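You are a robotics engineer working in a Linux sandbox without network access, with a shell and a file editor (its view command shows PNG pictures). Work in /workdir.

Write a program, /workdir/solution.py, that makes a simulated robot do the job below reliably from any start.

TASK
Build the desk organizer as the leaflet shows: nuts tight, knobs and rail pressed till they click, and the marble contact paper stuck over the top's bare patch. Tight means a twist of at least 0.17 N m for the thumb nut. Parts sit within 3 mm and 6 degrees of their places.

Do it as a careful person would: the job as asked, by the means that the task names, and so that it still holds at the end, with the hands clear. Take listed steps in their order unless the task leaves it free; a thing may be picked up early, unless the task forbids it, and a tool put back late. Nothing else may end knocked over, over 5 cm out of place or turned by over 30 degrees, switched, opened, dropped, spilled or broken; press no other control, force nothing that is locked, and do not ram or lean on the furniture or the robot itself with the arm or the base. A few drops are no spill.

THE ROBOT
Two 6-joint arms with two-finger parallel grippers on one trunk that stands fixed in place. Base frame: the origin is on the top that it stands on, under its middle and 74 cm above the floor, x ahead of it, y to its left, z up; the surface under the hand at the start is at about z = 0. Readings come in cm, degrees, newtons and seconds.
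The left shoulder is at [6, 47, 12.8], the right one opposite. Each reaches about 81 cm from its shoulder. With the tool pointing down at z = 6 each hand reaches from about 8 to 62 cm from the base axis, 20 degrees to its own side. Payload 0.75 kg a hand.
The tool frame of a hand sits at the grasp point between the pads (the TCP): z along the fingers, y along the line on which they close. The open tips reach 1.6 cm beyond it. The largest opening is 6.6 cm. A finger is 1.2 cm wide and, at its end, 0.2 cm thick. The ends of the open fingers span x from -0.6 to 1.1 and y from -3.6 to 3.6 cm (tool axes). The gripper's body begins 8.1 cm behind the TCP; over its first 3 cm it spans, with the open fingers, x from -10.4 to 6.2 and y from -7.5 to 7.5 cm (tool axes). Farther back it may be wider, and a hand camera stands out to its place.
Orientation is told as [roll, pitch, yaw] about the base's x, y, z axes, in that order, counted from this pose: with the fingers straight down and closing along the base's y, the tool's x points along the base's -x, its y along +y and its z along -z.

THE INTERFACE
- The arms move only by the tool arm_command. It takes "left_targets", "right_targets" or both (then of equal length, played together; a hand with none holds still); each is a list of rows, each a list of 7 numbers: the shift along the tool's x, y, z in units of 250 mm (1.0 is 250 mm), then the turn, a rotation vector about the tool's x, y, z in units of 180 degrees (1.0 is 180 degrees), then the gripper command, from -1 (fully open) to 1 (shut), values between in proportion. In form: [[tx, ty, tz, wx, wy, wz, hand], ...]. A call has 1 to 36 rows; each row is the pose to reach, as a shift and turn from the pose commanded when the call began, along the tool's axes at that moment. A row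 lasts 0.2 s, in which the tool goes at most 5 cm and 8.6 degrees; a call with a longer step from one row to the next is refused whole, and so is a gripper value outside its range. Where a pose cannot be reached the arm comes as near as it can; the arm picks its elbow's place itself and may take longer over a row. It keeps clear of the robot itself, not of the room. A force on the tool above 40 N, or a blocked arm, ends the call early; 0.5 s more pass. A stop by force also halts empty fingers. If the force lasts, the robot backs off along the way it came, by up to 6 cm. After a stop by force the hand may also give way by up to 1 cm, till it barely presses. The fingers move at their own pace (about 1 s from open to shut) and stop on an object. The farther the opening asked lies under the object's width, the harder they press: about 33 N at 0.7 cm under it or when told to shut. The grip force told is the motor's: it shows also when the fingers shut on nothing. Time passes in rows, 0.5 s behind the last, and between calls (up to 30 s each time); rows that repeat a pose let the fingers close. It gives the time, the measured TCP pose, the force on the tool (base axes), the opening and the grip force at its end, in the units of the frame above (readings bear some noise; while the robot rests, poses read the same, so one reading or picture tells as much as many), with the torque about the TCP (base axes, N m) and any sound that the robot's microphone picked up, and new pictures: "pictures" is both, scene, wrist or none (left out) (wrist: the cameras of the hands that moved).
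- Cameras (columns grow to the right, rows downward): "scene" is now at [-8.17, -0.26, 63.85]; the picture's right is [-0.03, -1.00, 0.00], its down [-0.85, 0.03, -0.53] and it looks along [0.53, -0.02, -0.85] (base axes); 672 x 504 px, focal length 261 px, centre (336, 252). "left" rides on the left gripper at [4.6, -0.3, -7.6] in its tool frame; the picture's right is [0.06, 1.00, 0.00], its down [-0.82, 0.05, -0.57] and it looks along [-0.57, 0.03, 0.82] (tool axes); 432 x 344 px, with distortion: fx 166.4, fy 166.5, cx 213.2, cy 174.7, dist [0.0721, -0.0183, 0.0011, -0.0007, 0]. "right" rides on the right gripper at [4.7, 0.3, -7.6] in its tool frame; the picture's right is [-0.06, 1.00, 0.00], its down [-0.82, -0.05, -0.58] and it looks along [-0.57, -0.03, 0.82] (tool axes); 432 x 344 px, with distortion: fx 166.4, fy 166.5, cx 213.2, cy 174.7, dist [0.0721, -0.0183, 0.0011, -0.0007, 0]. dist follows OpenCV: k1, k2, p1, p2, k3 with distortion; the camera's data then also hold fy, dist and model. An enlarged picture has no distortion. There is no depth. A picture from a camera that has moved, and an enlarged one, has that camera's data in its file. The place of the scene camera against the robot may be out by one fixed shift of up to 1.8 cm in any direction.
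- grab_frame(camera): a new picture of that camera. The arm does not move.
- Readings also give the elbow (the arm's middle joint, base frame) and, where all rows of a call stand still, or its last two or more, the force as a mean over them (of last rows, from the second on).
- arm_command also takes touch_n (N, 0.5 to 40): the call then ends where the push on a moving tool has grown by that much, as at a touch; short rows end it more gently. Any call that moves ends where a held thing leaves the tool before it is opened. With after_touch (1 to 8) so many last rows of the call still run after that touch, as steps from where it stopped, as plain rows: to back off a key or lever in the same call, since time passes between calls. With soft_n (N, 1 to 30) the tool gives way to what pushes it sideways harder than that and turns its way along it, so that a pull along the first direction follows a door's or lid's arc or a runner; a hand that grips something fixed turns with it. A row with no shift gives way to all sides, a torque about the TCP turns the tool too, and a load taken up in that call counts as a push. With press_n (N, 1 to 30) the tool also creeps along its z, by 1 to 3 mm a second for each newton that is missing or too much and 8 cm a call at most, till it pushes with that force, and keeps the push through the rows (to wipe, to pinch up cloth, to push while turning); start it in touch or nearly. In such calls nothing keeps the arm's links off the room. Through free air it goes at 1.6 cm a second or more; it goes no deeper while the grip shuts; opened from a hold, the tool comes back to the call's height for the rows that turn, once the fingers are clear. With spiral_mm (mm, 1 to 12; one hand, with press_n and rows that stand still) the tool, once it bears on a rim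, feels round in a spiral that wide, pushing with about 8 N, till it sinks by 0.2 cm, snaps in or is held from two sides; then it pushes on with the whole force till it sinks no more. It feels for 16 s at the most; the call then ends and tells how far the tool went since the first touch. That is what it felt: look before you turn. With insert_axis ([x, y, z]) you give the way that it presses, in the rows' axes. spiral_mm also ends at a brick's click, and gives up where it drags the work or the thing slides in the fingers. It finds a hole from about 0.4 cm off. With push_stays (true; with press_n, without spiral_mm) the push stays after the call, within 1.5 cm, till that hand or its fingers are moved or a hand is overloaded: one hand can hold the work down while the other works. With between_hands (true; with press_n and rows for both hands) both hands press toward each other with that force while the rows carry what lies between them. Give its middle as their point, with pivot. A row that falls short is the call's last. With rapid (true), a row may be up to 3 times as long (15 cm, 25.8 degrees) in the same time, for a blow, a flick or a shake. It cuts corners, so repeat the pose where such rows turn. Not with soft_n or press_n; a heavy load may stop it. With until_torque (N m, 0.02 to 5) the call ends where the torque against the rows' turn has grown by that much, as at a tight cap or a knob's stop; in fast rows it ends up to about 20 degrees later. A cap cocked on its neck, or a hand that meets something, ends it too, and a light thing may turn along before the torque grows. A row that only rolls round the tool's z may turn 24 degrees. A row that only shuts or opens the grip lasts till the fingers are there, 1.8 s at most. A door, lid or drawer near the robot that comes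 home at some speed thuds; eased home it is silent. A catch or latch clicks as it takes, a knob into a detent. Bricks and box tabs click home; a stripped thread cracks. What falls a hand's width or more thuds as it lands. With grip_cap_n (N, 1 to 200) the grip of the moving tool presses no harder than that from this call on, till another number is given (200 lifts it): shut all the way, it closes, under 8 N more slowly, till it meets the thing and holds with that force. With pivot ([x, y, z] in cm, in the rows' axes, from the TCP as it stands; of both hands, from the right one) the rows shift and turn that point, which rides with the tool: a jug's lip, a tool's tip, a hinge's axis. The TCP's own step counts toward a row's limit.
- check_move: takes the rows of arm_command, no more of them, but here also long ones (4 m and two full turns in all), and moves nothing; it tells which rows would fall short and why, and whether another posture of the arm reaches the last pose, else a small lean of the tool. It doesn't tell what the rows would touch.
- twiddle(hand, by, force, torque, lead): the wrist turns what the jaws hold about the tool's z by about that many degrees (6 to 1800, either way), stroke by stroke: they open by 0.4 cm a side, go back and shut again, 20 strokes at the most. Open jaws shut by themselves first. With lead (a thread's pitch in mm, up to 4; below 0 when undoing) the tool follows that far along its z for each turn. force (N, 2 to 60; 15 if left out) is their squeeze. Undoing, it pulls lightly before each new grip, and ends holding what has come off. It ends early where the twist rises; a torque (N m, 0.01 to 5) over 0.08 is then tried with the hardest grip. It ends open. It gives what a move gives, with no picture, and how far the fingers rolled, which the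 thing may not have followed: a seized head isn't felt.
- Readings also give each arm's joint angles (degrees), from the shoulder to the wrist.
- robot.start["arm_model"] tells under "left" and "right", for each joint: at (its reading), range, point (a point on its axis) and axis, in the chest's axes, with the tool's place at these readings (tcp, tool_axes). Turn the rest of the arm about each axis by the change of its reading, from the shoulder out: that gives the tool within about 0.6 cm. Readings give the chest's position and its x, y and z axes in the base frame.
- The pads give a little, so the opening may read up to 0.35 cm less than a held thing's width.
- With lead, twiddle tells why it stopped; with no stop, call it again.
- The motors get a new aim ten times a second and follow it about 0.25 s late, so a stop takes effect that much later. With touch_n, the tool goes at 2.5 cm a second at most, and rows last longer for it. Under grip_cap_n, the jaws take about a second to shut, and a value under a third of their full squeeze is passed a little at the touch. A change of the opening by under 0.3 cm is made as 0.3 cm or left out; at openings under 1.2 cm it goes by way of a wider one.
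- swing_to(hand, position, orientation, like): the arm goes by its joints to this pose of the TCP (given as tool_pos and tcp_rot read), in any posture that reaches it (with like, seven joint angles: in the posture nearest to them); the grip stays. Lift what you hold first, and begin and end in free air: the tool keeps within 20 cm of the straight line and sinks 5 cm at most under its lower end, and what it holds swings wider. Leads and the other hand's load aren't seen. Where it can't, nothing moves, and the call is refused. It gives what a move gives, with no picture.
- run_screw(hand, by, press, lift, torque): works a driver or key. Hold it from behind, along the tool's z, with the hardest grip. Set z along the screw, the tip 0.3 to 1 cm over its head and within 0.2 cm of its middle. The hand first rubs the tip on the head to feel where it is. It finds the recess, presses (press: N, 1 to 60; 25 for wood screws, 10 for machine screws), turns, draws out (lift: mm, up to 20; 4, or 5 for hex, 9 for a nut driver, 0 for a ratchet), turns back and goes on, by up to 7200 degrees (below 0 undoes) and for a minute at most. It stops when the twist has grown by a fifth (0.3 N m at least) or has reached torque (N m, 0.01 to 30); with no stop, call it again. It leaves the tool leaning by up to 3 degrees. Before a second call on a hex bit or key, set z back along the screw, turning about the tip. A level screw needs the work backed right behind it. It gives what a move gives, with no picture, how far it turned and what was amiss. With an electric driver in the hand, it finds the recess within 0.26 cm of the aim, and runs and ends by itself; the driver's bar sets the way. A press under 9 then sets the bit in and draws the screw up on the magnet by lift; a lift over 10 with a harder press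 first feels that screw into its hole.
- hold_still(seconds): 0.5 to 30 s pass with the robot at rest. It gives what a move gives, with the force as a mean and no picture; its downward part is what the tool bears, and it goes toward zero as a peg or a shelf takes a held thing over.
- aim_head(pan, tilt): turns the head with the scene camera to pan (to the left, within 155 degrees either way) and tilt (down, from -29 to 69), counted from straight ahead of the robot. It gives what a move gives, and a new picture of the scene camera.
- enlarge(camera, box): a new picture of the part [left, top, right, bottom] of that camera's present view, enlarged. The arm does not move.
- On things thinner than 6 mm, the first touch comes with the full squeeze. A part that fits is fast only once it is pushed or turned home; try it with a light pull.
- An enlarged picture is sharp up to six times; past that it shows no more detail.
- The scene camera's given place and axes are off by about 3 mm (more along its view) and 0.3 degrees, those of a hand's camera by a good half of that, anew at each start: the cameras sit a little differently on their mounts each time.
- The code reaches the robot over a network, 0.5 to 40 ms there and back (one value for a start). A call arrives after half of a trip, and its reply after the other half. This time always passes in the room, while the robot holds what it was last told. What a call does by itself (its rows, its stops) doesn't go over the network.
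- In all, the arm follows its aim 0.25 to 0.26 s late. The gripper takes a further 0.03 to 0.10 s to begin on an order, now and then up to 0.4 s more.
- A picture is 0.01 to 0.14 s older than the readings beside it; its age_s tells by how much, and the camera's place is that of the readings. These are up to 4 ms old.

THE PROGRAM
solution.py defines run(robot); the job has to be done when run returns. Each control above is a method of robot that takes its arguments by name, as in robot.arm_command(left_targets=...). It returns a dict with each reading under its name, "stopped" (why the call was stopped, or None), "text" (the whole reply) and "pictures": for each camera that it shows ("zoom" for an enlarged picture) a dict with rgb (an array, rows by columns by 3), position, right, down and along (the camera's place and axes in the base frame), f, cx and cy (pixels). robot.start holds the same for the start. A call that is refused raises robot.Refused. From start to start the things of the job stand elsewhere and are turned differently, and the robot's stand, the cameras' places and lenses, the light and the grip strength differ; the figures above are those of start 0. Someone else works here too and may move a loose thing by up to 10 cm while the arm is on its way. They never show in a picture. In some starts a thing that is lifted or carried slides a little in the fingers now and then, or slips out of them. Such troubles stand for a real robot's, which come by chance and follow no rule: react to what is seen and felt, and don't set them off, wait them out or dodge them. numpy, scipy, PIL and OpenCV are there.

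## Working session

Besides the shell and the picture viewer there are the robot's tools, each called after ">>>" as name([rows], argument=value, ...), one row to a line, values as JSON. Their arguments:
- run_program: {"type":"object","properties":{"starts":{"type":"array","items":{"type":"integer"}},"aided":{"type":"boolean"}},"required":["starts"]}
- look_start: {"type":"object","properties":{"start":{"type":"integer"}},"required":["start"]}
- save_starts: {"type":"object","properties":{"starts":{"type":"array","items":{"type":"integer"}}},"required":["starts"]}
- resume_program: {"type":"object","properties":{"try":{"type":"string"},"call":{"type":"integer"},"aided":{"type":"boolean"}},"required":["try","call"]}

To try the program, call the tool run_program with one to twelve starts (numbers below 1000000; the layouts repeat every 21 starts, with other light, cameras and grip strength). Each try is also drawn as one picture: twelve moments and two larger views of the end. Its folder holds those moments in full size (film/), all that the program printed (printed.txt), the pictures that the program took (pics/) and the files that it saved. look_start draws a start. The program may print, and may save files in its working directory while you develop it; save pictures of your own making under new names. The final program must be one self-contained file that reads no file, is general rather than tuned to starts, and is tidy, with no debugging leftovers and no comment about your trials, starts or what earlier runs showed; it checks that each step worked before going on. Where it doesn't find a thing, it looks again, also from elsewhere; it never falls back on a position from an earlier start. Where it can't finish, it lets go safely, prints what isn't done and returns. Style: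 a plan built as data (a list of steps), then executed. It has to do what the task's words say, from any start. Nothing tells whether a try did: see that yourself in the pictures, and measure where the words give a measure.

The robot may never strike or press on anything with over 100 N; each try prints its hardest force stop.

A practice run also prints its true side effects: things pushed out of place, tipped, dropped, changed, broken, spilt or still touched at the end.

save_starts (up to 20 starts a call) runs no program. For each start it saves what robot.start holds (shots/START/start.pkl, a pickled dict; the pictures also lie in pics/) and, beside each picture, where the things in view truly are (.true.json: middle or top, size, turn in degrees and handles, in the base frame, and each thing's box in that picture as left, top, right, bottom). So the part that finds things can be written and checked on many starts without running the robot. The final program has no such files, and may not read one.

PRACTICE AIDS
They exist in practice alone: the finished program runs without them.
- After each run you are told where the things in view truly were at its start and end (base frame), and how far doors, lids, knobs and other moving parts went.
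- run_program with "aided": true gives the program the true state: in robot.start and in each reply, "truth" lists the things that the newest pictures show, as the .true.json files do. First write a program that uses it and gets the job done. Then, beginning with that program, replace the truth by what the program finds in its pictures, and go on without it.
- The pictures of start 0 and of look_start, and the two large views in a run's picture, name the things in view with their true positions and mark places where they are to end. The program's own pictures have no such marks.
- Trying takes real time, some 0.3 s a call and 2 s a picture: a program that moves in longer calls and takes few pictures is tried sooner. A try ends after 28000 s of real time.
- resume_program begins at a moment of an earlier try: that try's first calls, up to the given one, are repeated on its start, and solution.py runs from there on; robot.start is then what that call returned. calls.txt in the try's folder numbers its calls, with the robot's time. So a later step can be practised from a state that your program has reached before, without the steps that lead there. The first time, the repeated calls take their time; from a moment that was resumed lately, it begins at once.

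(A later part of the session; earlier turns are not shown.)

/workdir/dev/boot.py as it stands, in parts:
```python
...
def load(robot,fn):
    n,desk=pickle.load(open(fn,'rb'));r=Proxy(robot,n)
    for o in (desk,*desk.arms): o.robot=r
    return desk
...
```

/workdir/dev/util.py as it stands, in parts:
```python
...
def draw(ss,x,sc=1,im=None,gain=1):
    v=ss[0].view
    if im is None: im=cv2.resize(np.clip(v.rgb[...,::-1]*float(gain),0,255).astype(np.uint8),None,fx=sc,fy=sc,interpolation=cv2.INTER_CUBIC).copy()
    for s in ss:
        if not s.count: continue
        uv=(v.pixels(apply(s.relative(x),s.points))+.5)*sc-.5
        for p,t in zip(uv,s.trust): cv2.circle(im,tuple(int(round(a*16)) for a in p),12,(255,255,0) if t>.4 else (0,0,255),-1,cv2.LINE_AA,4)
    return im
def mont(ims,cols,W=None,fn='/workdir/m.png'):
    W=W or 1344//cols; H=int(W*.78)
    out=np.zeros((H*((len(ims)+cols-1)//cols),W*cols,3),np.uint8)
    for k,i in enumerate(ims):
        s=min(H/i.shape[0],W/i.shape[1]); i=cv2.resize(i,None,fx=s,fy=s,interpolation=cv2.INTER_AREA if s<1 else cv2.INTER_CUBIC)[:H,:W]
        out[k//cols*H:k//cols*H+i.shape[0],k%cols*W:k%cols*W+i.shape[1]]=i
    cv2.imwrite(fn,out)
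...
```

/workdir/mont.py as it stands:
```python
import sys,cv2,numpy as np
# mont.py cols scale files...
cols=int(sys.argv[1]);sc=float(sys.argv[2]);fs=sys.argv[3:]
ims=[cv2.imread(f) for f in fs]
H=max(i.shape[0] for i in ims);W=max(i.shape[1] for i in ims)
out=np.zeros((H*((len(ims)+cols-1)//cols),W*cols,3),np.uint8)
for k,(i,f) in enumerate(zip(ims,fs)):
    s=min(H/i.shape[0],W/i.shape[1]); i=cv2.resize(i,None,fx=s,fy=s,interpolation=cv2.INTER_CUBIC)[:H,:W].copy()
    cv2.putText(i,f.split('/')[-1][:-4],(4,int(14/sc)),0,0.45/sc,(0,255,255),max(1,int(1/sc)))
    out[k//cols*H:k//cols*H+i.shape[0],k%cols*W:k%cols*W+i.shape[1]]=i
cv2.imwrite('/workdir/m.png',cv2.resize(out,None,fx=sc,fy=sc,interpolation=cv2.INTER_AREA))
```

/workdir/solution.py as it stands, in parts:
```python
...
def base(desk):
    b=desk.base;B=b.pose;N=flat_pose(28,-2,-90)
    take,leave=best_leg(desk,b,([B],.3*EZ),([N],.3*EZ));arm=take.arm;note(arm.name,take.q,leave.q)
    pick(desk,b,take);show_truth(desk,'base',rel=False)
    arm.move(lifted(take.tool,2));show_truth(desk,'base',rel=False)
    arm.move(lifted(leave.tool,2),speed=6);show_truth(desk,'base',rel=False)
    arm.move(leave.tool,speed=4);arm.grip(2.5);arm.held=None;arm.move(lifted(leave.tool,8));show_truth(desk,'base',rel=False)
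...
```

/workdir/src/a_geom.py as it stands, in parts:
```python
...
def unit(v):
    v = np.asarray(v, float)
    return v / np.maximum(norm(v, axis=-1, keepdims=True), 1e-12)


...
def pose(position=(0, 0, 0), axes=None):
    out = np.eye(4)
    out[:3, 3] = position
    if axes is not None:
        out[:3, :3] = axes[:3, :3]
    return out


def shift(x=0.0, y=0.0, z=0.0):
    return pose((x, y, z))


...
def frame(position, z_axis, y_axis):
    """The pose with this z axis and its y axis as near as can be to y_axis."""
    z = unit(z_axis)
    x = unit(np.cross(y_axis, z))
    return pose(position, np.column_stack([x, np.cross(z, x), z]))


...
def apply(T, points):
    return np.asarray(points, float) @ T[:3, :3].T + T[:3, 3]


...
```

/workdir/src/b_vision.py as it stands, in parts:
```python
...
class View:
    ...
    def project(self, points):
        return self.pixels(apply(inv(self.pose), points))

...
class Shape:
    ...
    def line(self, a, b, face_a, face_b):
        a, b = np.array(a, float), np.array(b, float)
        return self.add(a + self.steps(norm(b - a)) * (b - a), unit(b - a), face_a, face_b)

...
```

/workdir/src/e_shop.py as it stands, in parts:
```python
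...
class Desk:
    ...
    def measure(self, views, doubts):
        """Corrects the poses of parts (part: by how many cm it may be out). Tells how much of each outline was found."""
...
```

>>> run_program(starts=[0,13,8,12,2,1,15], aided=true)

```text
start 0: the program ran to its end; ended at 139 s after 89 calls; force stops 0; side effects: none; picture: runs/010_start0/film.png
truly, at the start (base frame, cm): organizer base middle [32.0, 0.7, 4.2], turned -87.0 degrees; short upright middle [27.4, 40.1, 3.6], turned -81.0 degrees; short upright middle [29.4, 27.7, 3.6], turned -81.0 degrees; short upright middle [32.9, 34.6, 3.6], turned -81.0 degrees; back panel middle [37.5, 35.4, 3.6], turned -81.0 degrees; top panel middle [42.0, 36.1, 6.6], turned -81.0 degrees; little drawer middle [48.3, -28.7, 4.9], turned 103.0 degrees; little drawer middle [32.0, -45.2, 4.9], turned -179.0 degrees; tall cup middle [16.0, -27.1, 4.5], turned -104.0 degrees; short cup middle [8.9, -7.8, 2.3], turned -84.0 degrees; marble contact paper middle [35.8, -26.8, 6.0], turned -98.0 degrees; thumb nut middle [22.2, -8.1, 1.1], turned 173.0 degrees; thumb nut middle [63.0, -26.9, 1.1], turned 103.0 degrees; drawer knob middle [53.0, 30.0, 1.3], turned 25.0 degrees; drawer knob middle [19.3, 10.4, 1.3], turned 72.0 degrees; brass rail middle [49.3, -5.3, 2.1], turned 46.0 degrees
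truly, at the end (base frame, cm): organizer base middle [32.0, 0.7, 4.2], turned -87.0 degrees; short upright middle [31.0, 12.0, 3.8], turned -177.0 degrees; short upright middle [31.4, 4.1, 3.8], turned 3.0 degrees; short upright middle [31.8, -3.9, 3.8], turned -177.0 degrees; back panel middle [36.5, 4.3, 3.8], turned -87.0 degrees; top panel middle [41.8, 36.1, 6.6], turned -81.0 degrees; little drawer middle [48.3, -28.7, 4.9], turned 103.0 degrees; little drawer middle [32.0, -45.2, 4.9], turned -179.0 degrees; tall cup middle [16.0, -27.1, 4.5], turned -104.0 degrees; short cup middle [8.9, -7.8, 2.3], turned -84.0 degrees; marble contact paper middle [35.8, -26.8, 6.0], turned -98.0 degrees; thumb nut middle [22.2, -8.1, 1.1], turned 173.0 degrees; thumb nut middle [63.0, -26.9, 1.1], turned 103.0 degrees; drawer knob middle [53.0, 30.0, 1.3], turned 25.0 degrees; drawer knob middle [19.3, 10.4, 1.3], turned 72.0 degrees; brass rail middle [49.3, -5.3, 2.1], turned 46.0 degrees
  TRUE upright [-11.34  -0.41   3.8 ] yaw -90 tilt 0 [1.0, 6.6]
  TRUE upright [-3.43 -0.42  3.8 ] yaw 90 tilt 0 [1.0, 6.6]
  TRUE upright [ 4.58 -0.44  3.8 ] yaw -90 tilt 0 [1.0, 6.6]
  TRUE back [-3.36  4.68  3.8 ] yaw 0 tilt 4 [1.0, 6.6]
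saved walls call 89 t 138.6

start 13: the program ran to its end; ended at 136 s after 85 calls; force stops 0; side effects: none; picture: runs/010_start13/film.png
truly, at the start (base frame, cm): organizer base middle [28.0, 1.7, 4.2], turned -90.0 degrees; short upright middle [32.2, 39.8, 3.6], turned -98.0 degrees; short upright middle [30.5, 27.3, 3.6], turned -98.0 degrees; short upright middle [35.9, 32.9, 3.6], turned -98.0 degrees; back panel middle [40.5, 32.3, 3.6], turned -98.0 degrees; top panel middle [45.0, 31.7, 6.6], turned -98.0 degrees; little drawer middle [37.7, -43.3, 4.9], turned 107.0 degrees; little drawer middle [57.5, -21.6, 4.9], turned -156.0 degrees; tall cup middle [18.9, -28.2, 4.5], turned -131.0 degrees; short cup middle [23.2, -45.0, 2.3], turned 3.0 degrees; marble contact paper middle [39.4, -28.7, 6.0], turned -81.0 degrees; thumb nut middle [27.4, -17.7, 1.1], turned -162.0 degrees; thumb nut middle [21.1, -35.9, 1.1], turned 21.0 degrees; drawer knob middle [44.6, -9.1, 1.3], turned -157.0 degrees; drawer knob middle [43.2, -13.7, 1.3], turned 177.0 degrees; brass rail middle [46.8, 0.6, 2.1], turned -115.0 degrees
truly, at the end (base frame, cm): organizer base middle [28.0, 1.7, 4.2], turned -90.0 degrees; short upright middle [27.6, 5.1, 3.8], turned 0.0 degrees; short upright middle [27.6, 13.1, 3.8], turned 180.0 degrees; short upright middle [27.6, -2.9, 3.8], turned 180.0 degrees; back panel middle [32.8, 5.1, 3.8], turned -90.0 degrees; top panel middle [45.0, 31.7, 6.6], turned -98.0 degrees; little drawer middle [37.7, -43.3, 4.9], turned 107.0 degrees; little drawer middle [57.5, -21.6, 4.9], turned -156.0 degrees; tall cup middle [18.9, -28.2, 4.5], turned -131.0 degrees; short cup middle [23.2, -45.0, 2.3],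 turned 3.0 degrees; marble contact paper middle [39.4, -28.7, 6.0], turned -81.0 degrees; thumb nut middle [27.4, -17.7, 1.1], turned -162.0 degrees; thumb nut middle [21.1, -35.9, 1.1], turned 21.0 degrees; drawer knob middle [44.6, -9.1, 1.3], turned -157.0 degrees; drawer knob middle [43.2, -13.7, 1.3], turned 177.0 degrees; brass rail middle [46.8, 0.6, 2.1], turned -115.0 degrees
  TRUE upright [-3.4 -0.4  3.8] yaw 90 tilt 0 [1.0, 6.6]
  TRUE upright [-11.4  -0.4   3.8] yaw -90 tilt 0 [1.0, 6.6]
  TRUE upright [ 4.6 -0.4  3.8] yaw -90 tilt 0 [1.0, 6.6]
  TRUE back [-3.4  4.8  3.8] yaw 0 tilt 4 [1.0, 6.6]
saved walls call 85 t 135.8

start 8: the program crashed; ended at 73 s after 39 calls; force stops 0; side effects: none; picture: runs/010_start8/film.png
truly, at the start (base frame, cm): organizer base middle [33.1, 0.4, 4.2], turned -94.0 degrees; short upright middle [35.5, 42.3, 3.6], turned -114.0 degrees; short upright middle [30.4, 30.8, 3.6], turned -114.0 degrees; short upright middle [37.2, 34.7, 3.6], turned -114.0 degrees; back panel middle [41.4, 32.8, 3.6], turned -114.0 degrees; top panel middle [45.6, 30.9, 6.6], turned -114.0 degrees; little drawer middle [45.2, -14.8, 4.9], turned 96.0 degrees; little drawer middle [59.3, -37.5, 4.9], turned -40.0 degrees; tall cup middle [60.7, -24.4, 4.5], turned -94.0 degrees; short cup middle [28.1, -41.6, 2.3], turned -17.0 degrees; marble contact paper middle [30.9, -28.5, 6.0], turned -62.0 degrees; thumb nut middle [16.7, 1.3, 1.1], turned 66.0 degrees; thumb nut middle [39.4, -41.7, 1.1], turned 127.0 degrees; drawer knob middle [21.7, 22.0, 1.3], turned 115.0 degrees; drawer knob middle [22.2, -3.4, 1.3], turned 79.0 degrees; brass rail middle [51.2, -2.2, 2.1], turned -115.0 degrees
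truly, at the end (base frame, cm): organizer base middle [33.1, 0.4, 4.2], turned -94.0 degrees; short upright middle [35.5, 42.3, 3.6], turned -114.0 degrees; short upright middle [30.4, 30.8, 3.6], turned -114.0 degrees; short upright middle [37.2, 34.7, 3.6], turned -114.0 degrees; back panel middle [41.4, 32.8, 3.6], turned -114.0 degrees; top panel middle [45.6, 30.9, 6.6], turned -114.0 degrees; little drawer middle [45.2, -14.8, 4.9], turned 96.0 degrees; little drawer middle [59.3, -37.5, 4.9], turned -40.0 degrees; tall cup middle [60.7, -24.4, 4.5], turned -94.0 degrees; short cup middle [28.1, -41.6, 2.3], turned -17.0 degrees; marble contact paper middle [30.9, -28.5, 6.0], turned -62.0 degrees; thumb nut middle [16.7, 1.3, 1.1], turned 66.0 degrees; thumb nut middle [39.4, -41.7, 1.1], turned 127.0 degrees; drawer knob middle [21.7, 22.0, 1.3], turned 115.0 degrees; drawer knob middle [22.2, -3.4, 1.3], turned 79.0 degrees; brass rail middle [51.2, -2.2, 2.1], turned -115.0 degrees
base [32.386  0.46 ] -94.04907666639026 true [33.1  0.4] -94.0
Traceback (most recent call last):
  File "solution.py", line 98, in run
    {0:walls,13:walls,8:paper,12:nut,2:knob,1:base,15:top}[START](desk)
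    ~~~~~~~~~~~~~~~~~~~~~~~~~~~~~~~~~~~~~~~~~~~~~~~~~~~~~~~~~~~~~^^^^^^
  File "solution.py", line 48, in paper
    leave=fetch(desk,p,P);arm=leave.arm;eye=desk.other(arm)
  File "solution.py", line 7, in fetch
    pick(desk,part,take)
    ~~~~^^^^^^^^^^^^^^^^
  File "/workdir/src/g_skills.py", line 27, in pick
    raise Trouble(f"the fingers missed the {part.kind}")
d_arm.Trouble: the fingers missed the paper

start 12: the program ran to its end; ended at 265 s after 62 calls; force stops 0; side effects: none; picture: runs/010_start12/film.png
truly, at the start (base frame, cm): organizer base middle [34.4, 3.7, 4.2], turned -90.0 degrees; short upright middle [20.0, 42.4, 3.6], turned -88.0 degrees; short upright middle [20.5, 29.8, 3.6], turned -88.0 degrees; short upright middle [24.9, 36.3, 3.6], turned -88.0 degrees; back panel middle [29.5, 36.5, 3.6], turned -88.0 degrees; top panel middle [34.1, 36.7, 6.6], turned -88.0 degrees; little drawer middle [49.8, -16.8, 4.9], turned -56.0 degrees; little drawer middle [46.2, -40.3, 4.9], turned -178.0 degrees; tall cup middle [17.2, -27.3, 4.5], turned 28.0 degrees; short cup middle [14.9, 5.3, 2.3], turned 104.0 degrees; marble contact paper middle [38.4, -27.6, 6.0], turned -87.0 degrees; thumb nut middle [26.4, -28.1, 1.1], turned 119.0 degrees; thumb nut middle [21.9, -15.8, 1.1], turned 145.0 degrees; drawer knob middle [52.7, -0.9, 1.3], turned -83.0 degrees; drawer knob middle [52.4, 15.5, 1.3], turned 4.0 degrees; brass rail middle [50.0, 1.8, 3.2], turned -100.0 degrees
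truly, at the end (base frame, cm): organizer base middle [34.0, 3.4, 4.2], turned -92.0 degrees; short upright middle [20.0, 42.4, 3.6], turned -88.0 degrees; short upright middle [20.5, 29.8, 3.6], turned -88.0 degrees; short upright middle [24.9, 36.3, 3.6], turned -88.0 degrees; back panel middle [29.5, 36.5, 3.6], turned -88.0 degrees; top panel middle [34.1, 36.7, 6.6], turned -88.0 degrees; little drawer middle [49.8, -16.8, 4.9], turned -56.0 degrees; little drawer middle [46.2, -40.3, 4.9], turned -178.0 degrees; tall cup middle [17.2, -27.3, 4.5], turned 28.0 degrees; short cup middle [14.9, 5.3, 2.3], turned 104.0 degrees; marble contact paper middle [38.4, -27.6, 6.0], turned -87.0 degrees; thumb nut middle [26.4, -28.1, 1.1], turned 119.0 degrees; thumb nut middle [33.8, -3.4, 9.0], turned -63.0 degrees; drawer knob middle [52.4, 15.5, 1.3], turned 4.0 degrees; brass rail middle [50.0, 1.8, 3.2], turned -100.0 degrees; fittings block middle [48.3, 2.1, 0.9], turned -100.0 degrees
base [34.212  3.785] -90.01221084514017 true [34.4  3.7] -90.0

start 2: the program ran to its end; ended at 90 s after 66 calls; force stops 0; side effects: org knob2 is still touched; picture: runs/010_start2/film.png
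truly, at the start (base frame, cm): organizer base middle [26.8, 2.0, 4.2], turned -90.0 degrees; short upright middle [17.8, 37.4, 3.6], turned -83.0 degrees; short upright middle [19.5, 24.9, 3.6], turned -83.0 degrees; short upright middle [23.2, 31.7, 3.6], turned -83.0 degrees; back panel middle [27.8, 32.3, 3.6], turned -83.0 degrees; top panel middle [32.3, 32.9, 6.6], turned -83.0 degrees; little drawer middle [46.3, -18.2, 4.9], turned -75.0 degrees; little drawer middle [20.2, -20.9, 4.9], turned -77.0 degrees; tall cup middle [31.9, -50.3, 4.5], turned -60.0 degrees; short cup middle [10.3, -0.2, 2.3], turned 20.0 degrees; marble contact paper middle [33.9, -26.2, 6.0], turned -89.0 degrees; thumb nut middle [16.4, 1.0, 1.1], turned -42.0 degrees; thumb nut middle [21.2, -31.1, 1.1], turned 140.0 degrees; drawer knob middle [48.4, 10.5, 1.3], turned -152.0 degrees; drawer knob middle [48.9, -29.3, 1.3], turned -32.0 degrees; brass rail middle [41.7, 12.2, 0.4], turned 131.0 degrees
truly, at the end (base frame, cm): organizer base middle [26.8, 2.0, 4.2], turned -90.0 degrees; short upright middle [17.8, 37.4, 3.6], turned -83.0 degrees; short upright middle [19.5, 24.9, 3.6], turned -83.0 degrees; short upright middle [23.2, 31.7, 3.6], turned -83.0 degrees; back panel middle [27.8, 32.3, 3.6], turned -83.0 degrees; top panel middle [32.3, 32.9, 6.6], turned -83.0 degrees; little drawer middle [46.3, -18.2, 4.9], turned -75.0 degrees; little drawer middle [20.4, -20.7, 4.8], turned -77.0 degrees; tall cup middle [31.9, -50.3, 4.5], turned -60.0 degrees; short cup middle [10.3, -0.2, 2.3], turned 20.0 degrees; marble contact paper middle [33.9, -26.2, 6.0], turned -89.0 degrees; thumb nut middle [16.4, 1.0, 1.1], turned -42.0 degrees; thumb nut middle [21.2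, -31.1, 1.1], turned 140.0 degrees; drawer knob middle [48.4, 10.5, 1.3], turned -152.0 degrees; drawer knob middle [20.7, -20.0, 10.6], turned -42.0 degrees; brass rail middle [41.7, 12.2, 0.4], turned 131.0 degrees
base [26.077  1.893] -89.9862859020979 true [26.8  2. ] -90.0

start 1: the program ran to its end; ended at 71 s after 49 calls; force stops 0; side effects: none; picture: runs/010_start1/film.png
truly, at the start (base frame, cm): organizer base middle [22.9, 2.7, 4.2], turned -12.0 degrees; short upright middle [24.3, 39.0, 3.6], turned -82.0 degrees; short upright middle [26.0, 26.5, 3.6], turned -82.0 degrees; short upright middle [29.7, 33.4, 3.6], turned -82.0 degrees; back panel middle [34.3, 34.0, 3.6], turned -82.0 degrees; top panel middle [38.8, 34.6, 6.6], turned -82.0 degrees; little drawer middle [57.3, -35.6, 4.9], turned -36.0 degrees; little drawer middle [49.2, -16.9, 4.9], turned 100.0 degrees; tall cup middle [13.6, -23.3, 4.5], turned 164.0 degrees; short cup middle [29.6, -42.4, 2.3], turned -7.0 degrees; marble contact paper middle [36.6, -23.1, 6.0], turned -96.0 degrees; thumb nut middle [20.5, -43.4, 1.1], turned 21.0 degrees; thumb nut middle [38.6, -42.3, 1.1], turned 145.0 degrees; drawer knob middle [20.2, -16.5, 1.3], turned -84.0 degrees; drawer knob middle [25.0, 16.9, 1.3], turned -5.0 degrees; brass rail middle [50.3, 24.1, 2.1], turned 96.0 degrees
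truly, at the end (base frame, cm): organizer base middle [27.3, -2.2, 4.2], turned -90.0 degrees; short upright middle [24.3, 39.0, 3.6], turned -82.0 degrees; short upright middle [26.0, 26.5, 3.6], turned -82.0 degrees; short upright middle [29.7, 33.4, 3.6], turned -82.0 degrees; back panel middle [34.3, 34.0, 3.6], turned -82.0 degrees; top panel middle [38.8, 34.6, 6.6], turned -82.0 degrees; little drawer middle [57.3, -35.6, 4.9], turned -36.0 degrees; little drawer middle [49.2, -16.9, 4.9], turned 100.0 degrees; tall cup middle [13.6, -23.3, 4.5], turned 164.0 degrees; short cup middle [29.6, -42.4, 2.3], turned -7.0 degrees; marble contact paper middle [36.6, -23.1, 6.0], turned -96.0 degrees; thumb nut middle [20.5, -43.4, 1.1], turned 21.0 degrees; thumb nut middle [38.6, -42.3, 1.1], turned 145.0 degrees; drawer knob middle [20.2, -16.5, 1.3], turned -84.0 degrees; drawer knob middle [28.9, 17.1, 1.3], turned -172.0 degrees; brass rail middle [50.3, 24.1, 2.1], turned 96.0 degrees
base [23.458  2.649] -11.296661585299601 true [22.9  2.7] -12.0

start 15: the program ran to its end; ended at 74 s after 44 calls; force stops 0; side effects: org top is still touched; picture: runs/010_start15/film.png
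truly, at the start (base frame, cm): organizer base middle [26.4, -4.1, 4.2], turned -90.0 degrees; short upright middle [20.8, 31.7, 3.6], turned -81.0 degrees; short upright middle [22.8, 19.3, 3.6], turned -81.0 degrees; short upright middle [26.4, 26.2, 3.6], turned -81.0 degrees; back panel middle [30.9, 26.9, 3.6], turned -81.0 degrees; top panel middle [35.4, 27.7, 6.6], turned -81.0 degrees; little drawer middle [9.7, -22.8, 4.9], turned -147.0 degrees; little drawer middle [35.6, -50.3, 4.9], turned -129.0 degrees; tall cup middle [20.5, -32.0, 4.5], turned -31.0 degrees; short cup middle [25.8, -24.5, 2.3], turned -174.0 degrees; marble contact paper middle [38.1, -29.4, 6.0], turned -98.0 degrees; thumb nut middle [24.7, -51.1, 1.1], turned 3.0 degrees; thumb nut middle [11.4, -0.6, 1.1], turned -110.0 degrees; drawer knob middle [49.0, -10.5, 1.3], turned 103.0 degrees; drawer knob middle [35.5, 0.7, 1.3], turned -132.0 degrees; brass rail middle [42.2, 9.8, 2.1], turned 164.0 degrees
truly, at the end (base frame, cm): organizer base middle [26.4, -4.1, 4.2], turned -90.0 degrees; short upright middle [20.4, 31.7, 3.6], turned -81.0 degrees; short upright middle [22.5, 19.3, 3.6], turned -80.0 degrees; short upright middle [26.0, 26.2, 3.6], turned -81.0 degrees; back panel middle [30.5, 27.0, 3.6], turned -81.0 degrees; top panel middle [28.5, -4.8, 20.4], turned 154.0 degrees; little drawer middle [9.7, -22.8, 4.9], turned -147.0 degrees; little drawer middle [35.6, -50.3, 4.9], turned -129.0 degrees; tall cup middle [20.5, -32.0, 4.5], turned -31.0 degrees; short cup middle [25.8, -24.5, 2.3], turned -174.0 degrees; marble contact paper middle [38.1, -29.4, 6.0], turned -98.0 degrees; thumb nut middle [24.7, -51.1, 1.1], turned 3.0 degrees; thumb nut middle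 [11.4, -0.6, 1.1], turned -110.0 degrees; drawer knob middle [35.5, 0.7, 1.3], turned -132.0 degrees; brass rail middle [42.2, 9.8, 2.1], turned 164.0 degrees; fittings block middle [40.8, -3.0, 0.9], turned -90.0 degrees
base [26.546 -4.606] -91.08551205905592 true [26.4 -4.1] -90.0
```

```bash
cd /workdir; for s in 8 12 2 1 15; do echo == $s; grep -vE '^cal|^errors|\[fit|^(left|right)_|^chest|^head' runs/010_start$s/notes.txt | cut -c1-260; done;  grep -hE '  A|down|seen|open|lean|TRUE' runs/010_start{0,13}/notes.txt
```

```text
== 8
leg right 0.56 0.74 0.74 [ 81.47  13.75 145.39 -77.27  74.42  72.1 ] [ 81.47  13.75 145.39 -77.27  74.42  72.1 ] 0.14
  measure paper 0.97 [51, 49] [-0.77  0.2   0.02 -0.   -0.   -0.26]
  gripped paper 0.4 [ 0.01  0.06 -0.08  0.    0.04 -0.17] [-0.05 -0.   -0.12  0.51 -0.29 -0.38]
== 12
leg right 0.0 0.5 0.0 [ 59.88  10.63 117.6    6.63  52.21   6.98] [54.44 35.44 59.52  6.59 85.49 -3.32] 0.42
  measure nut 0.97 [80, 23] [-0.1  -0.01  0.01  0.   -0.   -0.  ]
  gripped nut 2.36 [ 0.01 -0.04  0.09  0.17 -0.05 -0.16] [ 0.12 -0.03  0.17  0.26  0.32  0.16]
  measure base 0.99 [191, 123] [ 0.03  0.06  0.02 -0.    0.   -0.02]
  measure nut 0.98 [50, 74] [-0.03  0.02  0.1  -0.29 -0.98 -0.01]
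above [-0.02 -0.03  0.18  0.4  -0.15 -0.16]
down [-0.11  0.02 -0.09  0.4   0.13  0.03]
  TRUE nut [31.8 -8.   1.1] yaw -151 tilt 0 [0.0, 2.1]
  TRUE nut [6.6 0.  9.5] yaw -120 tilt 1 [8.4, 10.5]
time_s: 120.6
fingers rolled: 153.0
strokes: 5
stopped: the arm has no room for the strokes [   0.1     0.2    -0.89    3.86   -0.13 -168.97]
  TRUE base [0.  0.  4.2] yaw 0 tilt 0 [0.0, 8.4]
  TRUE nut [31.9 -8.1  1.1] yaw -151 tilt 0 [0.0, 2.1]
  TRUE nut [6.8 0.  9. ] yaw 90 tilt 0 [7.9, 10.0]
time_s: 188.5
fingers rolled: 62.0
strokes: 3 [   0.36   -0.22   -2.      4.69   -1.3  -179.15]
  TRUE base [0.  0.  4.2] yaw 0 tilt 0 [0.0, 8.4]
  TRUE nut [31.75 -6.6   1.1 ] yaw -149 tilt 0 [0.0, 2.1]
  TRUE nut [6.8  0.14 9.  ] yaw 31 tilt 0 [7.9, 10.0]
time_s: 264.6
fingers rolled: 3.0
strokes: 3 [   0.54   -0.44   -2.88    5.69   -3.36 -179.15]
  TRUE base [0.  0.  4.2] yaw 0 tilt 0 [0.0, 8.4]
  TRUE nut [31.75 -6.5   1.1 ] yaw -149 tilt 0 [0.0, 2.1]
  TRUE nut [6.8  0.04 9.  ] yaw 29 tilt 0 [7.9, 10.0]
== 2
leg right 0.0 0.04 0.0 [ 21.68  29.03  87.09   2.12  62.69 -47.92] [ 60.27  -7.43 118.33   2.1   67.94   5.67] 0.07
  measure knob 0.96 [90, 132] [-0.61  0.04 -0.    0.   -0.    0.  ]
  gripped knob 1.62 [-0.03 -0.05 -0.14  0.03 -0.21  0.12] [ 0.02 -0.06 -0.02  0.01 -0.01  0.02]
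  measure drawer 0.96 [97, 229, 128] [-0.53  0.01 -0.01 -0.    0.01  0.36]
  measure knob 0.9 [62, 0, 103] [ 0.03  0.02  0.02 -0.17 -0.77 -0.  ]
above [-0.06 -0.03  0.38  0.41  0.53 -0.01]
down [-0.16 -0.05 -0.04  0.    0.73  0.13]
  TRUE drawer [ 46.3 -18.2   4.9] yaw -75 tilt 0 [0.0, 9.7]
  TRUE drawer [ 20.3 -20.8   4.8] yaw -77 tilt 0 [0.0, 9.7]
  TRUE knob [48.4 10.5  1.3] yaw -152 tilt 0 [0.0, 2.6]
  TRUE knob [ 20.3 -20.6  11. ] yaw -47 tilt 1 [9.7, 12.3]
3 [-0.12 -0.05 -0.03 -0.22  0.43  0.12] None [-2.2, -1.5, 6.8] 
6 [-0.14 -0.04 -0.04 -0.21  0.53  0.13] None [-2.9, -2.3, 8.1] 
9 [-0.19 -0.05 -0.05 -0.21  0.63  0.13] None [-1.6, 0.0, 10.9] 
12 [-0.25 -0.02 -0.06 -0.2   0.73  0.04] None [-1.3, -1.7, 12.6] 
16 [-0.36 -0.02 -0.04 -0.29  1.03  0.05] None [-1.0, -1.0, 18.9] 
20 [-0.48 -0.04 -0.07 -0.27  1.43  0.06] None [-2.6, -2.6, 20.8] 
25 [-1.23 -0.01 -1.   -0.33  2.94 -0.01] None [2.0, 4.6, 19.6] 
  TRUE drawer [ 46.3 -18.2   4.9] yaw -75 tilt 0 [0.0, 9.7]
  TRUE drawer [ 20.4 -20.7   4.8] yaw -77 tilt 0 [0.0, 9.7]
  TRUE knob [48.4 10.5  1.3] yaw -152 tilt 0 [0.0, 2.6]
  TRUE knob [ 20.7 -20.   10.6] yaw -42 tilt 47 [8.9, 12.2]
== 1
right [ 62.09  43.39  59.36   2.34  80.22 -16.43] [58.24 23.66 94.11  2.32 65.18 58.48]
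  measure base 0.99 [226, 416] [-0.01  0.04  0.   -0.   -0.    0.01]
  gripped base 0.55 [ 0.02  0.02  0.09 -0.07  0.09  0.04] [-0.02 -0.02  0.09  0.13 -0.01 -0.18]
  TRUE base [22.9  2.6  4.3] yaw -12 tilt 0 [0.0, 8.5]
  TRUE base [22.7  2.5  4.7] yaw -13 tilt 2 [0.0, 9.4]
  TRUE base [27.2 -2.3  5.2] yaw -90 tilt 4 [0.0, 10.4]
  TRUE base [27.3 -2.2  4.2] yaw -90 tilt 0 [0.0, 8.4]
== 15
leg left 0.44 0.18 1.4 [ 17.06  -5.96 123.83  33.85  56.27 -82.84] [ 40.16  61.56  43.84  84.76 112.31 -17.31] 0.1
  measure top 0.93 [80, 282] [ 0.14 -0.73 -0.01  0.01 -0.85 -0.79]
  gripped top 0.76 [-0.03 -0.03 -0.01  0.12 -0.11  0.09] [ 0.01  0.13  0.05 -0.39 -0.02  0.27]
  TRUE top [-3.1 -0.1 17.8] yaw 0 tilt 1 [17.2, 18.4]
[-3.2  -0.06 17.92  0.48  0.23 -0.02]
  A [ 0.01 -0.03  0.04 -0.26  0.22  0.43]
  down [ 0.26  0.05  0.15 -0.31 -0.59  0.24]
  seen [ 0.46  0.05  0.29 -0.1  -3.34 -0.2 ]
  open [ 0.21 -0.07  0.06 -1.14  0.16 -0.28]
  A [ 0.03  0.03  0.06 -0.18  0.04  0.16]
  down [-0.03 -0.05  0.05  0.38 -0.07  0.31]
  seen [ 0.01 -0.03 -0.01 -0.19 -1.02  0.17]
  open [ 0.04  0.2   0.15  0.09  1.32 -0.58]
  A [-0.07 -0.04  0.06  0.   -0.01 -0.01]
  down [ 0.28  0.02  0.52 -0.6  -0.45  0.35]
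  seen [ 0.32  0.06  0.46 -0.23 -1.36  0.27]
  open [ 0.2  -0.08 -0.37 -1.98  0.18  0.23]
  A [-0.04 -0.01 -0.01  0.34  0.15 -0.35]
  down [ 0.05  0.06 -0.07 -0.07 -0.22  0.04]
  seen [ 0.09  0.1   0.08  0.05 -0.7   0.16]
  lean [ 0.07  0.1   0.03  1.42 -0.29  0.24]
  open [ 0.03 -0.06  0.17 -0.51  0.06  0.03]
  TRUE back [-3.36  4.68  3.8 ] yaw 0 tilt 4 [1.0, 6.6]
  TRUE back [-3.36  4.68  3.8 ] yaw 0 tilt 4 [1.0, 6.6]
  A [ 0.04  0.02 -0.01  0.24  0.36  0.  ]
  down [-0.12  0.09  0.   -0.23  0.1  -0.08]
  seen [ 0.12  0.06  0.2   0.2  -3.15  0.08]
  open [ 0.03 -0.03  0.29 -0.68 -0.22  0.07]
  A [-0.06 -0.03  0.06 -0.4   0.01  0.07]
  down [-0.03 -0.06  0.04  0.41  0.07  0.  ]
  seen [-0.01  0.01 -0.01  0.11 -1.08 -0.12]
  open [ 0.1   0.03  0.3   0.16  0.62 -0.16]
  A [-0.04 -0.   -0.05 -0.03 -0.13 -0.12]
  down [ 0.27 -0.01  0.53 -0.88 -0.52  0.33]
  seen [ 0.29 -0.01  0.5  -0.06 -0.79  0.35]
  open [ 0.3   0.   -0.09  0.29 -0.44 -0.69]
  A [ 0.08  0.08 -0.06  0.09 -0.03 -0.07]
  down [-0.07  0.01 -0.11  0.02  0.19 -0.03]
  seen [-0.16 -0.04  0.1  -0.39  0.28  0.26]
  lean [-0.14 -0.01  0.1  -1.4   0.19  0.29]
  open [ 0.19 -0.17  0.04 -1.21 -0.66  0.11]
  TRUE back [-3.4  4.8  3.8] yaw 0 tilt 4 [1.0, 6.6]
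  TRUE back [-3.4  4.8  3.8] yaw 0 tilt 4 [1.0, 6.6]
```

```bash
cd /workdir; python3 mont.py 4 0.8 runs/010_start12/snap/*_nut.png runs/010_start12/snap/*_down.png $(ls runs/010_start12/snap/*_tw.png|head -1) $(ls runs/010_start2/snap/*_knob.png | sed -n '1p;3p') $(ls runs/010_start2/snap/*_down.png|tail -1) $(ls runs/010_start15/snap/*_top.png|head -1); cp m.png m1.png;  python3 mont.py 3 0.66 $(ls runs/010_start15/snap/*.png|tail -2) $(ls runs/010_start8/fits/*|head -1)
```

```text
(no output)
```

View /workdir/m1.png

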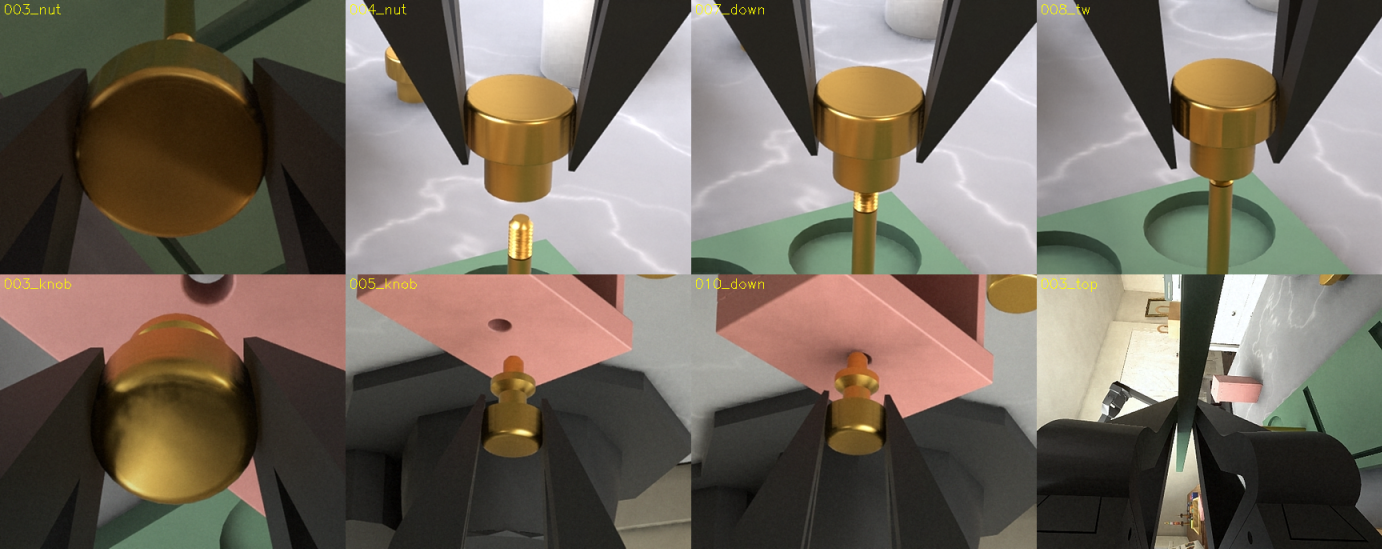

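View /workdir/m.png

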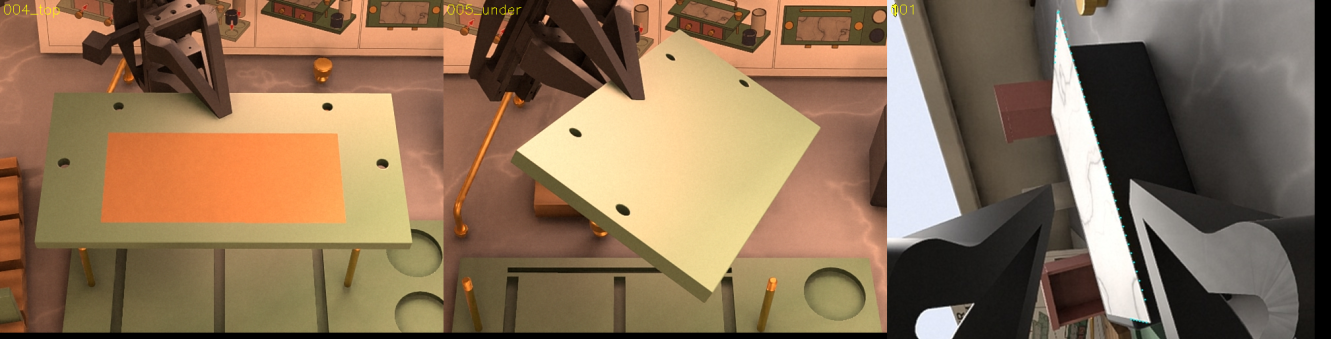

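```bash
cd /workdir; cat dev/dims.py; cat > dev/rep.py <<'E'
import sys;sys.path.insert(0,'/workdir/dev')
from util import *
import e_shop
IMS=[]
def show(ss,x):
    vs=[]
    for s in ss:
        if not any(s.view is v for v in vs): vs.append(s.view)
    for v in vs: IMS.append(draw([s for s in ss if s.view is v],x,1.5 if v.size[0]<500 else 1))
e_shop.SHOW=show
def rec(run,n):
    return pickle.load(open(f'/workdir/runs/{run}/rec/{n:03d}.pkl','rb'))
def rect(v,T,xr,yr,s=150,step=.2):
    xs=np.arange(xr[0],xr[1],1/s);ys=np.arange(yr[1],yr[0],-1/s)
    P=np.stack([*np.meshgrid(xs,ys),np.zeros((len(ys),len(xs)))],-1)
    im=cv2.remap(v.rgb[...,::-1].copy(),v.project(apply(T,P)).astype(np.float32),None,cv2.INTER_CUBIC);o=im.copy()
    for k in range(-100,100):
        c=(255,255,0) if k%5 else (0,0,255)
        cv2.line(o,(int((k*step-xr[0])*s),0),(int((k*step-xr[0])*s),9999),c);cv2.line(o,(0,int((yr[1]-k*step)*s)),(9999,int((yr[1]-k*step)*s)),c)
    return cv2.addWeighted(im,.7,o,.3,0)
if __name__=='__main__':
    for n in sys.argv[2:]:
        desk,views,doubts=rec(sys.argv[1],int(n));desk.measure(views,doubts)
    mont(IMS,3)
E
cat > /tmp/a.py <<'E'
import sys;sys.path.insert(0,'/workdir/dev')
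from rep import *
out=[]
for run,n,sn,kind in(('010_start12',5,'004_nut','nut'),('010_start2',6,'005_knob','knob')):
    desk,views,doubts=rec(run,n);desk.measure(views,doubts);p=[q for q in doubts if q.kind==kind][0]
    v=pickle.load(open(f'runs/{run}/snap/{sn}.pkl','rb'));d=v.pose[:3,3]-p.pose[:3,3];print(np.degrees(np.arcsin(unit(d)[2])),norm(d))
    out.append(rect(v,frame(p.pose[:3,3],d*[1,1,0],EZ),(-1.6,1.6),(-.6,3.4)))
desk,views,doubts=rec('010_start15',1)
v=pickle.load(open(f'runs/010_start15/snap/004_top.pkl','rb'));p=list(doubts)[0];p.pose=desk.base.pose@shift(-3.2,0,17.9);p.seat=np.eye(4)
desk.measure([v],{p:.5});desk.measure([v],{p:.3})
cv2.imwrite('m1.png',rect(v,p.pose,(-12,12),(-6.5,6.5),56,.5))
cv2.imwrite('m.png',np.hstack(out))
E
python3 /tmp/a.py
```

```text
from util import *
from scipy.optimize import least_squares
def fingermask(v,raw=dict(f=166.4,c=np.array([212.7,174.2]))):
    m=np.zeros(v.rgb.shape[:2],np.uint8)
    P=[np.array([[0,135],[160,120],[170,160],[100,344],[0,344]]),np.array([[432,135],[262,120],[255,160],[320,344],[432,344]])]
    cv2.fillPoly(m,[((p-raw['c'])/raw['f']*v.f+v.centre).astype(int) for p in P],1);v.masked=m
def lock(v,B,TB,colour,reach=50,sp=[1.5]*3+[6]*3):
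    d=best_shift(v,B,TB,reach,colour=colour); C0=v.pose.copy()
    S=Sighting(v,B,lambda x:TB,lambda x:C0@twist(x),colour=colour);S.search(np.zeros(6),2)
    X=apply(TB,S.points.mean(0))
    a=unit(apply(inv(C0),X));b=unit(np.r_[(v.project(X)+d-v.centre)/v.f,1])
    x,I=fit([S],sp,(24,16,10,6,4,2),np.r_[0,0,0,np.degrees(np.cross(b,a))])
    return S,x,I
def fitdims(make,d0,views,TB,colour,sd=.3,its=4,reach=5):
    """views have good poses; returns dims"""
    keys=list(d0);d=np.array([d0[k] for k in keys],float)
    for it in range(its):
        B=make(**dict(zip(keys,d)));Bs=[make(**dict(zip(keys,d+1e-4*e))) for e in np.eye(len(d))]
        H=np.eye(len(d))/sd**2;g=np.zeros(len(d));out=[]
        for v in views:
            C0=v.pose.copy();S=Sighting(v,B,lambda x:TB,lambda x,C0=C0:C0@twist(x),colour=colour)
            x,I=fit([S],[1]*3+[3]*3,(reach,) if it<its-1 else (3,));v.pose=C0@twist(x);out.append((S,x))
            T=S.relative(x);eye=inv(T)[:3,3];P0=B.outline(eye)[0]
            idx=np.argmin(norm(S.points[:,None]-P0[None],axis=2),1)
            f=lambda T,P:(v.pixels(apply(T,P))*S.normals).sum(1);n0=f(T,S.points)
            Jp=np.column_stack([(f(S.relative(x+1e-4*e),S.points)-n0)/1e-4 for e in np.eye(6)])
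            cols=[]
            for b in Bs:
                P=b.outline(eye)[0]
                P=P[idx] if len(P)==len(P0) else P[np.argmin(norm(S.points[:,None]-P[None],axis=2),1)]
                cols.append((f(T,P)-n0)/1e-4*(norm(P-S.points,axis=1)<.01))
            Jd=np.column_stack(cols);w=S.trust[:,None]
            A=(Jp*w).T@Jp+np.eye(6);Jd=Jd-Jp@np.linalg.solve(A,(Jp*w).T@Jd)
            H+=(Jd*w).T@Jd;g+=(Jd*w).T@S.miss
        d=d+np.linalg.solve(H,g)
    print({k:round(float(v),3) for k,v in zip(keys,d)});return out
  measure base 0.99 [191, 123] [ 0.03  0.06  0.02 -0.    0.   -0.02]
  measure nut 0.98 [50, 74] [-0.03  0.02  0.1  -0.29 -0.98 -0.01]
27.875930461748204 23.764252215925996
  measure drawer 0.96 [97, 229, 128] [-0.53  0.01 -0.01 -0.    0.01  0.36]
  measure knob 0.9 [62, 0, 103] [ 0.03  0.02  0.02 -0.17 -0.77 -0.  ]
27.376200985957134 30.02823087870712
  measure top 0.99 [325] [-0.52 -0.01 -0.07  0.19 -1.83  0.46]
  measure top 0.99 [325] [-0.   -0.   -0.    0.01  0.    0.  ]
```

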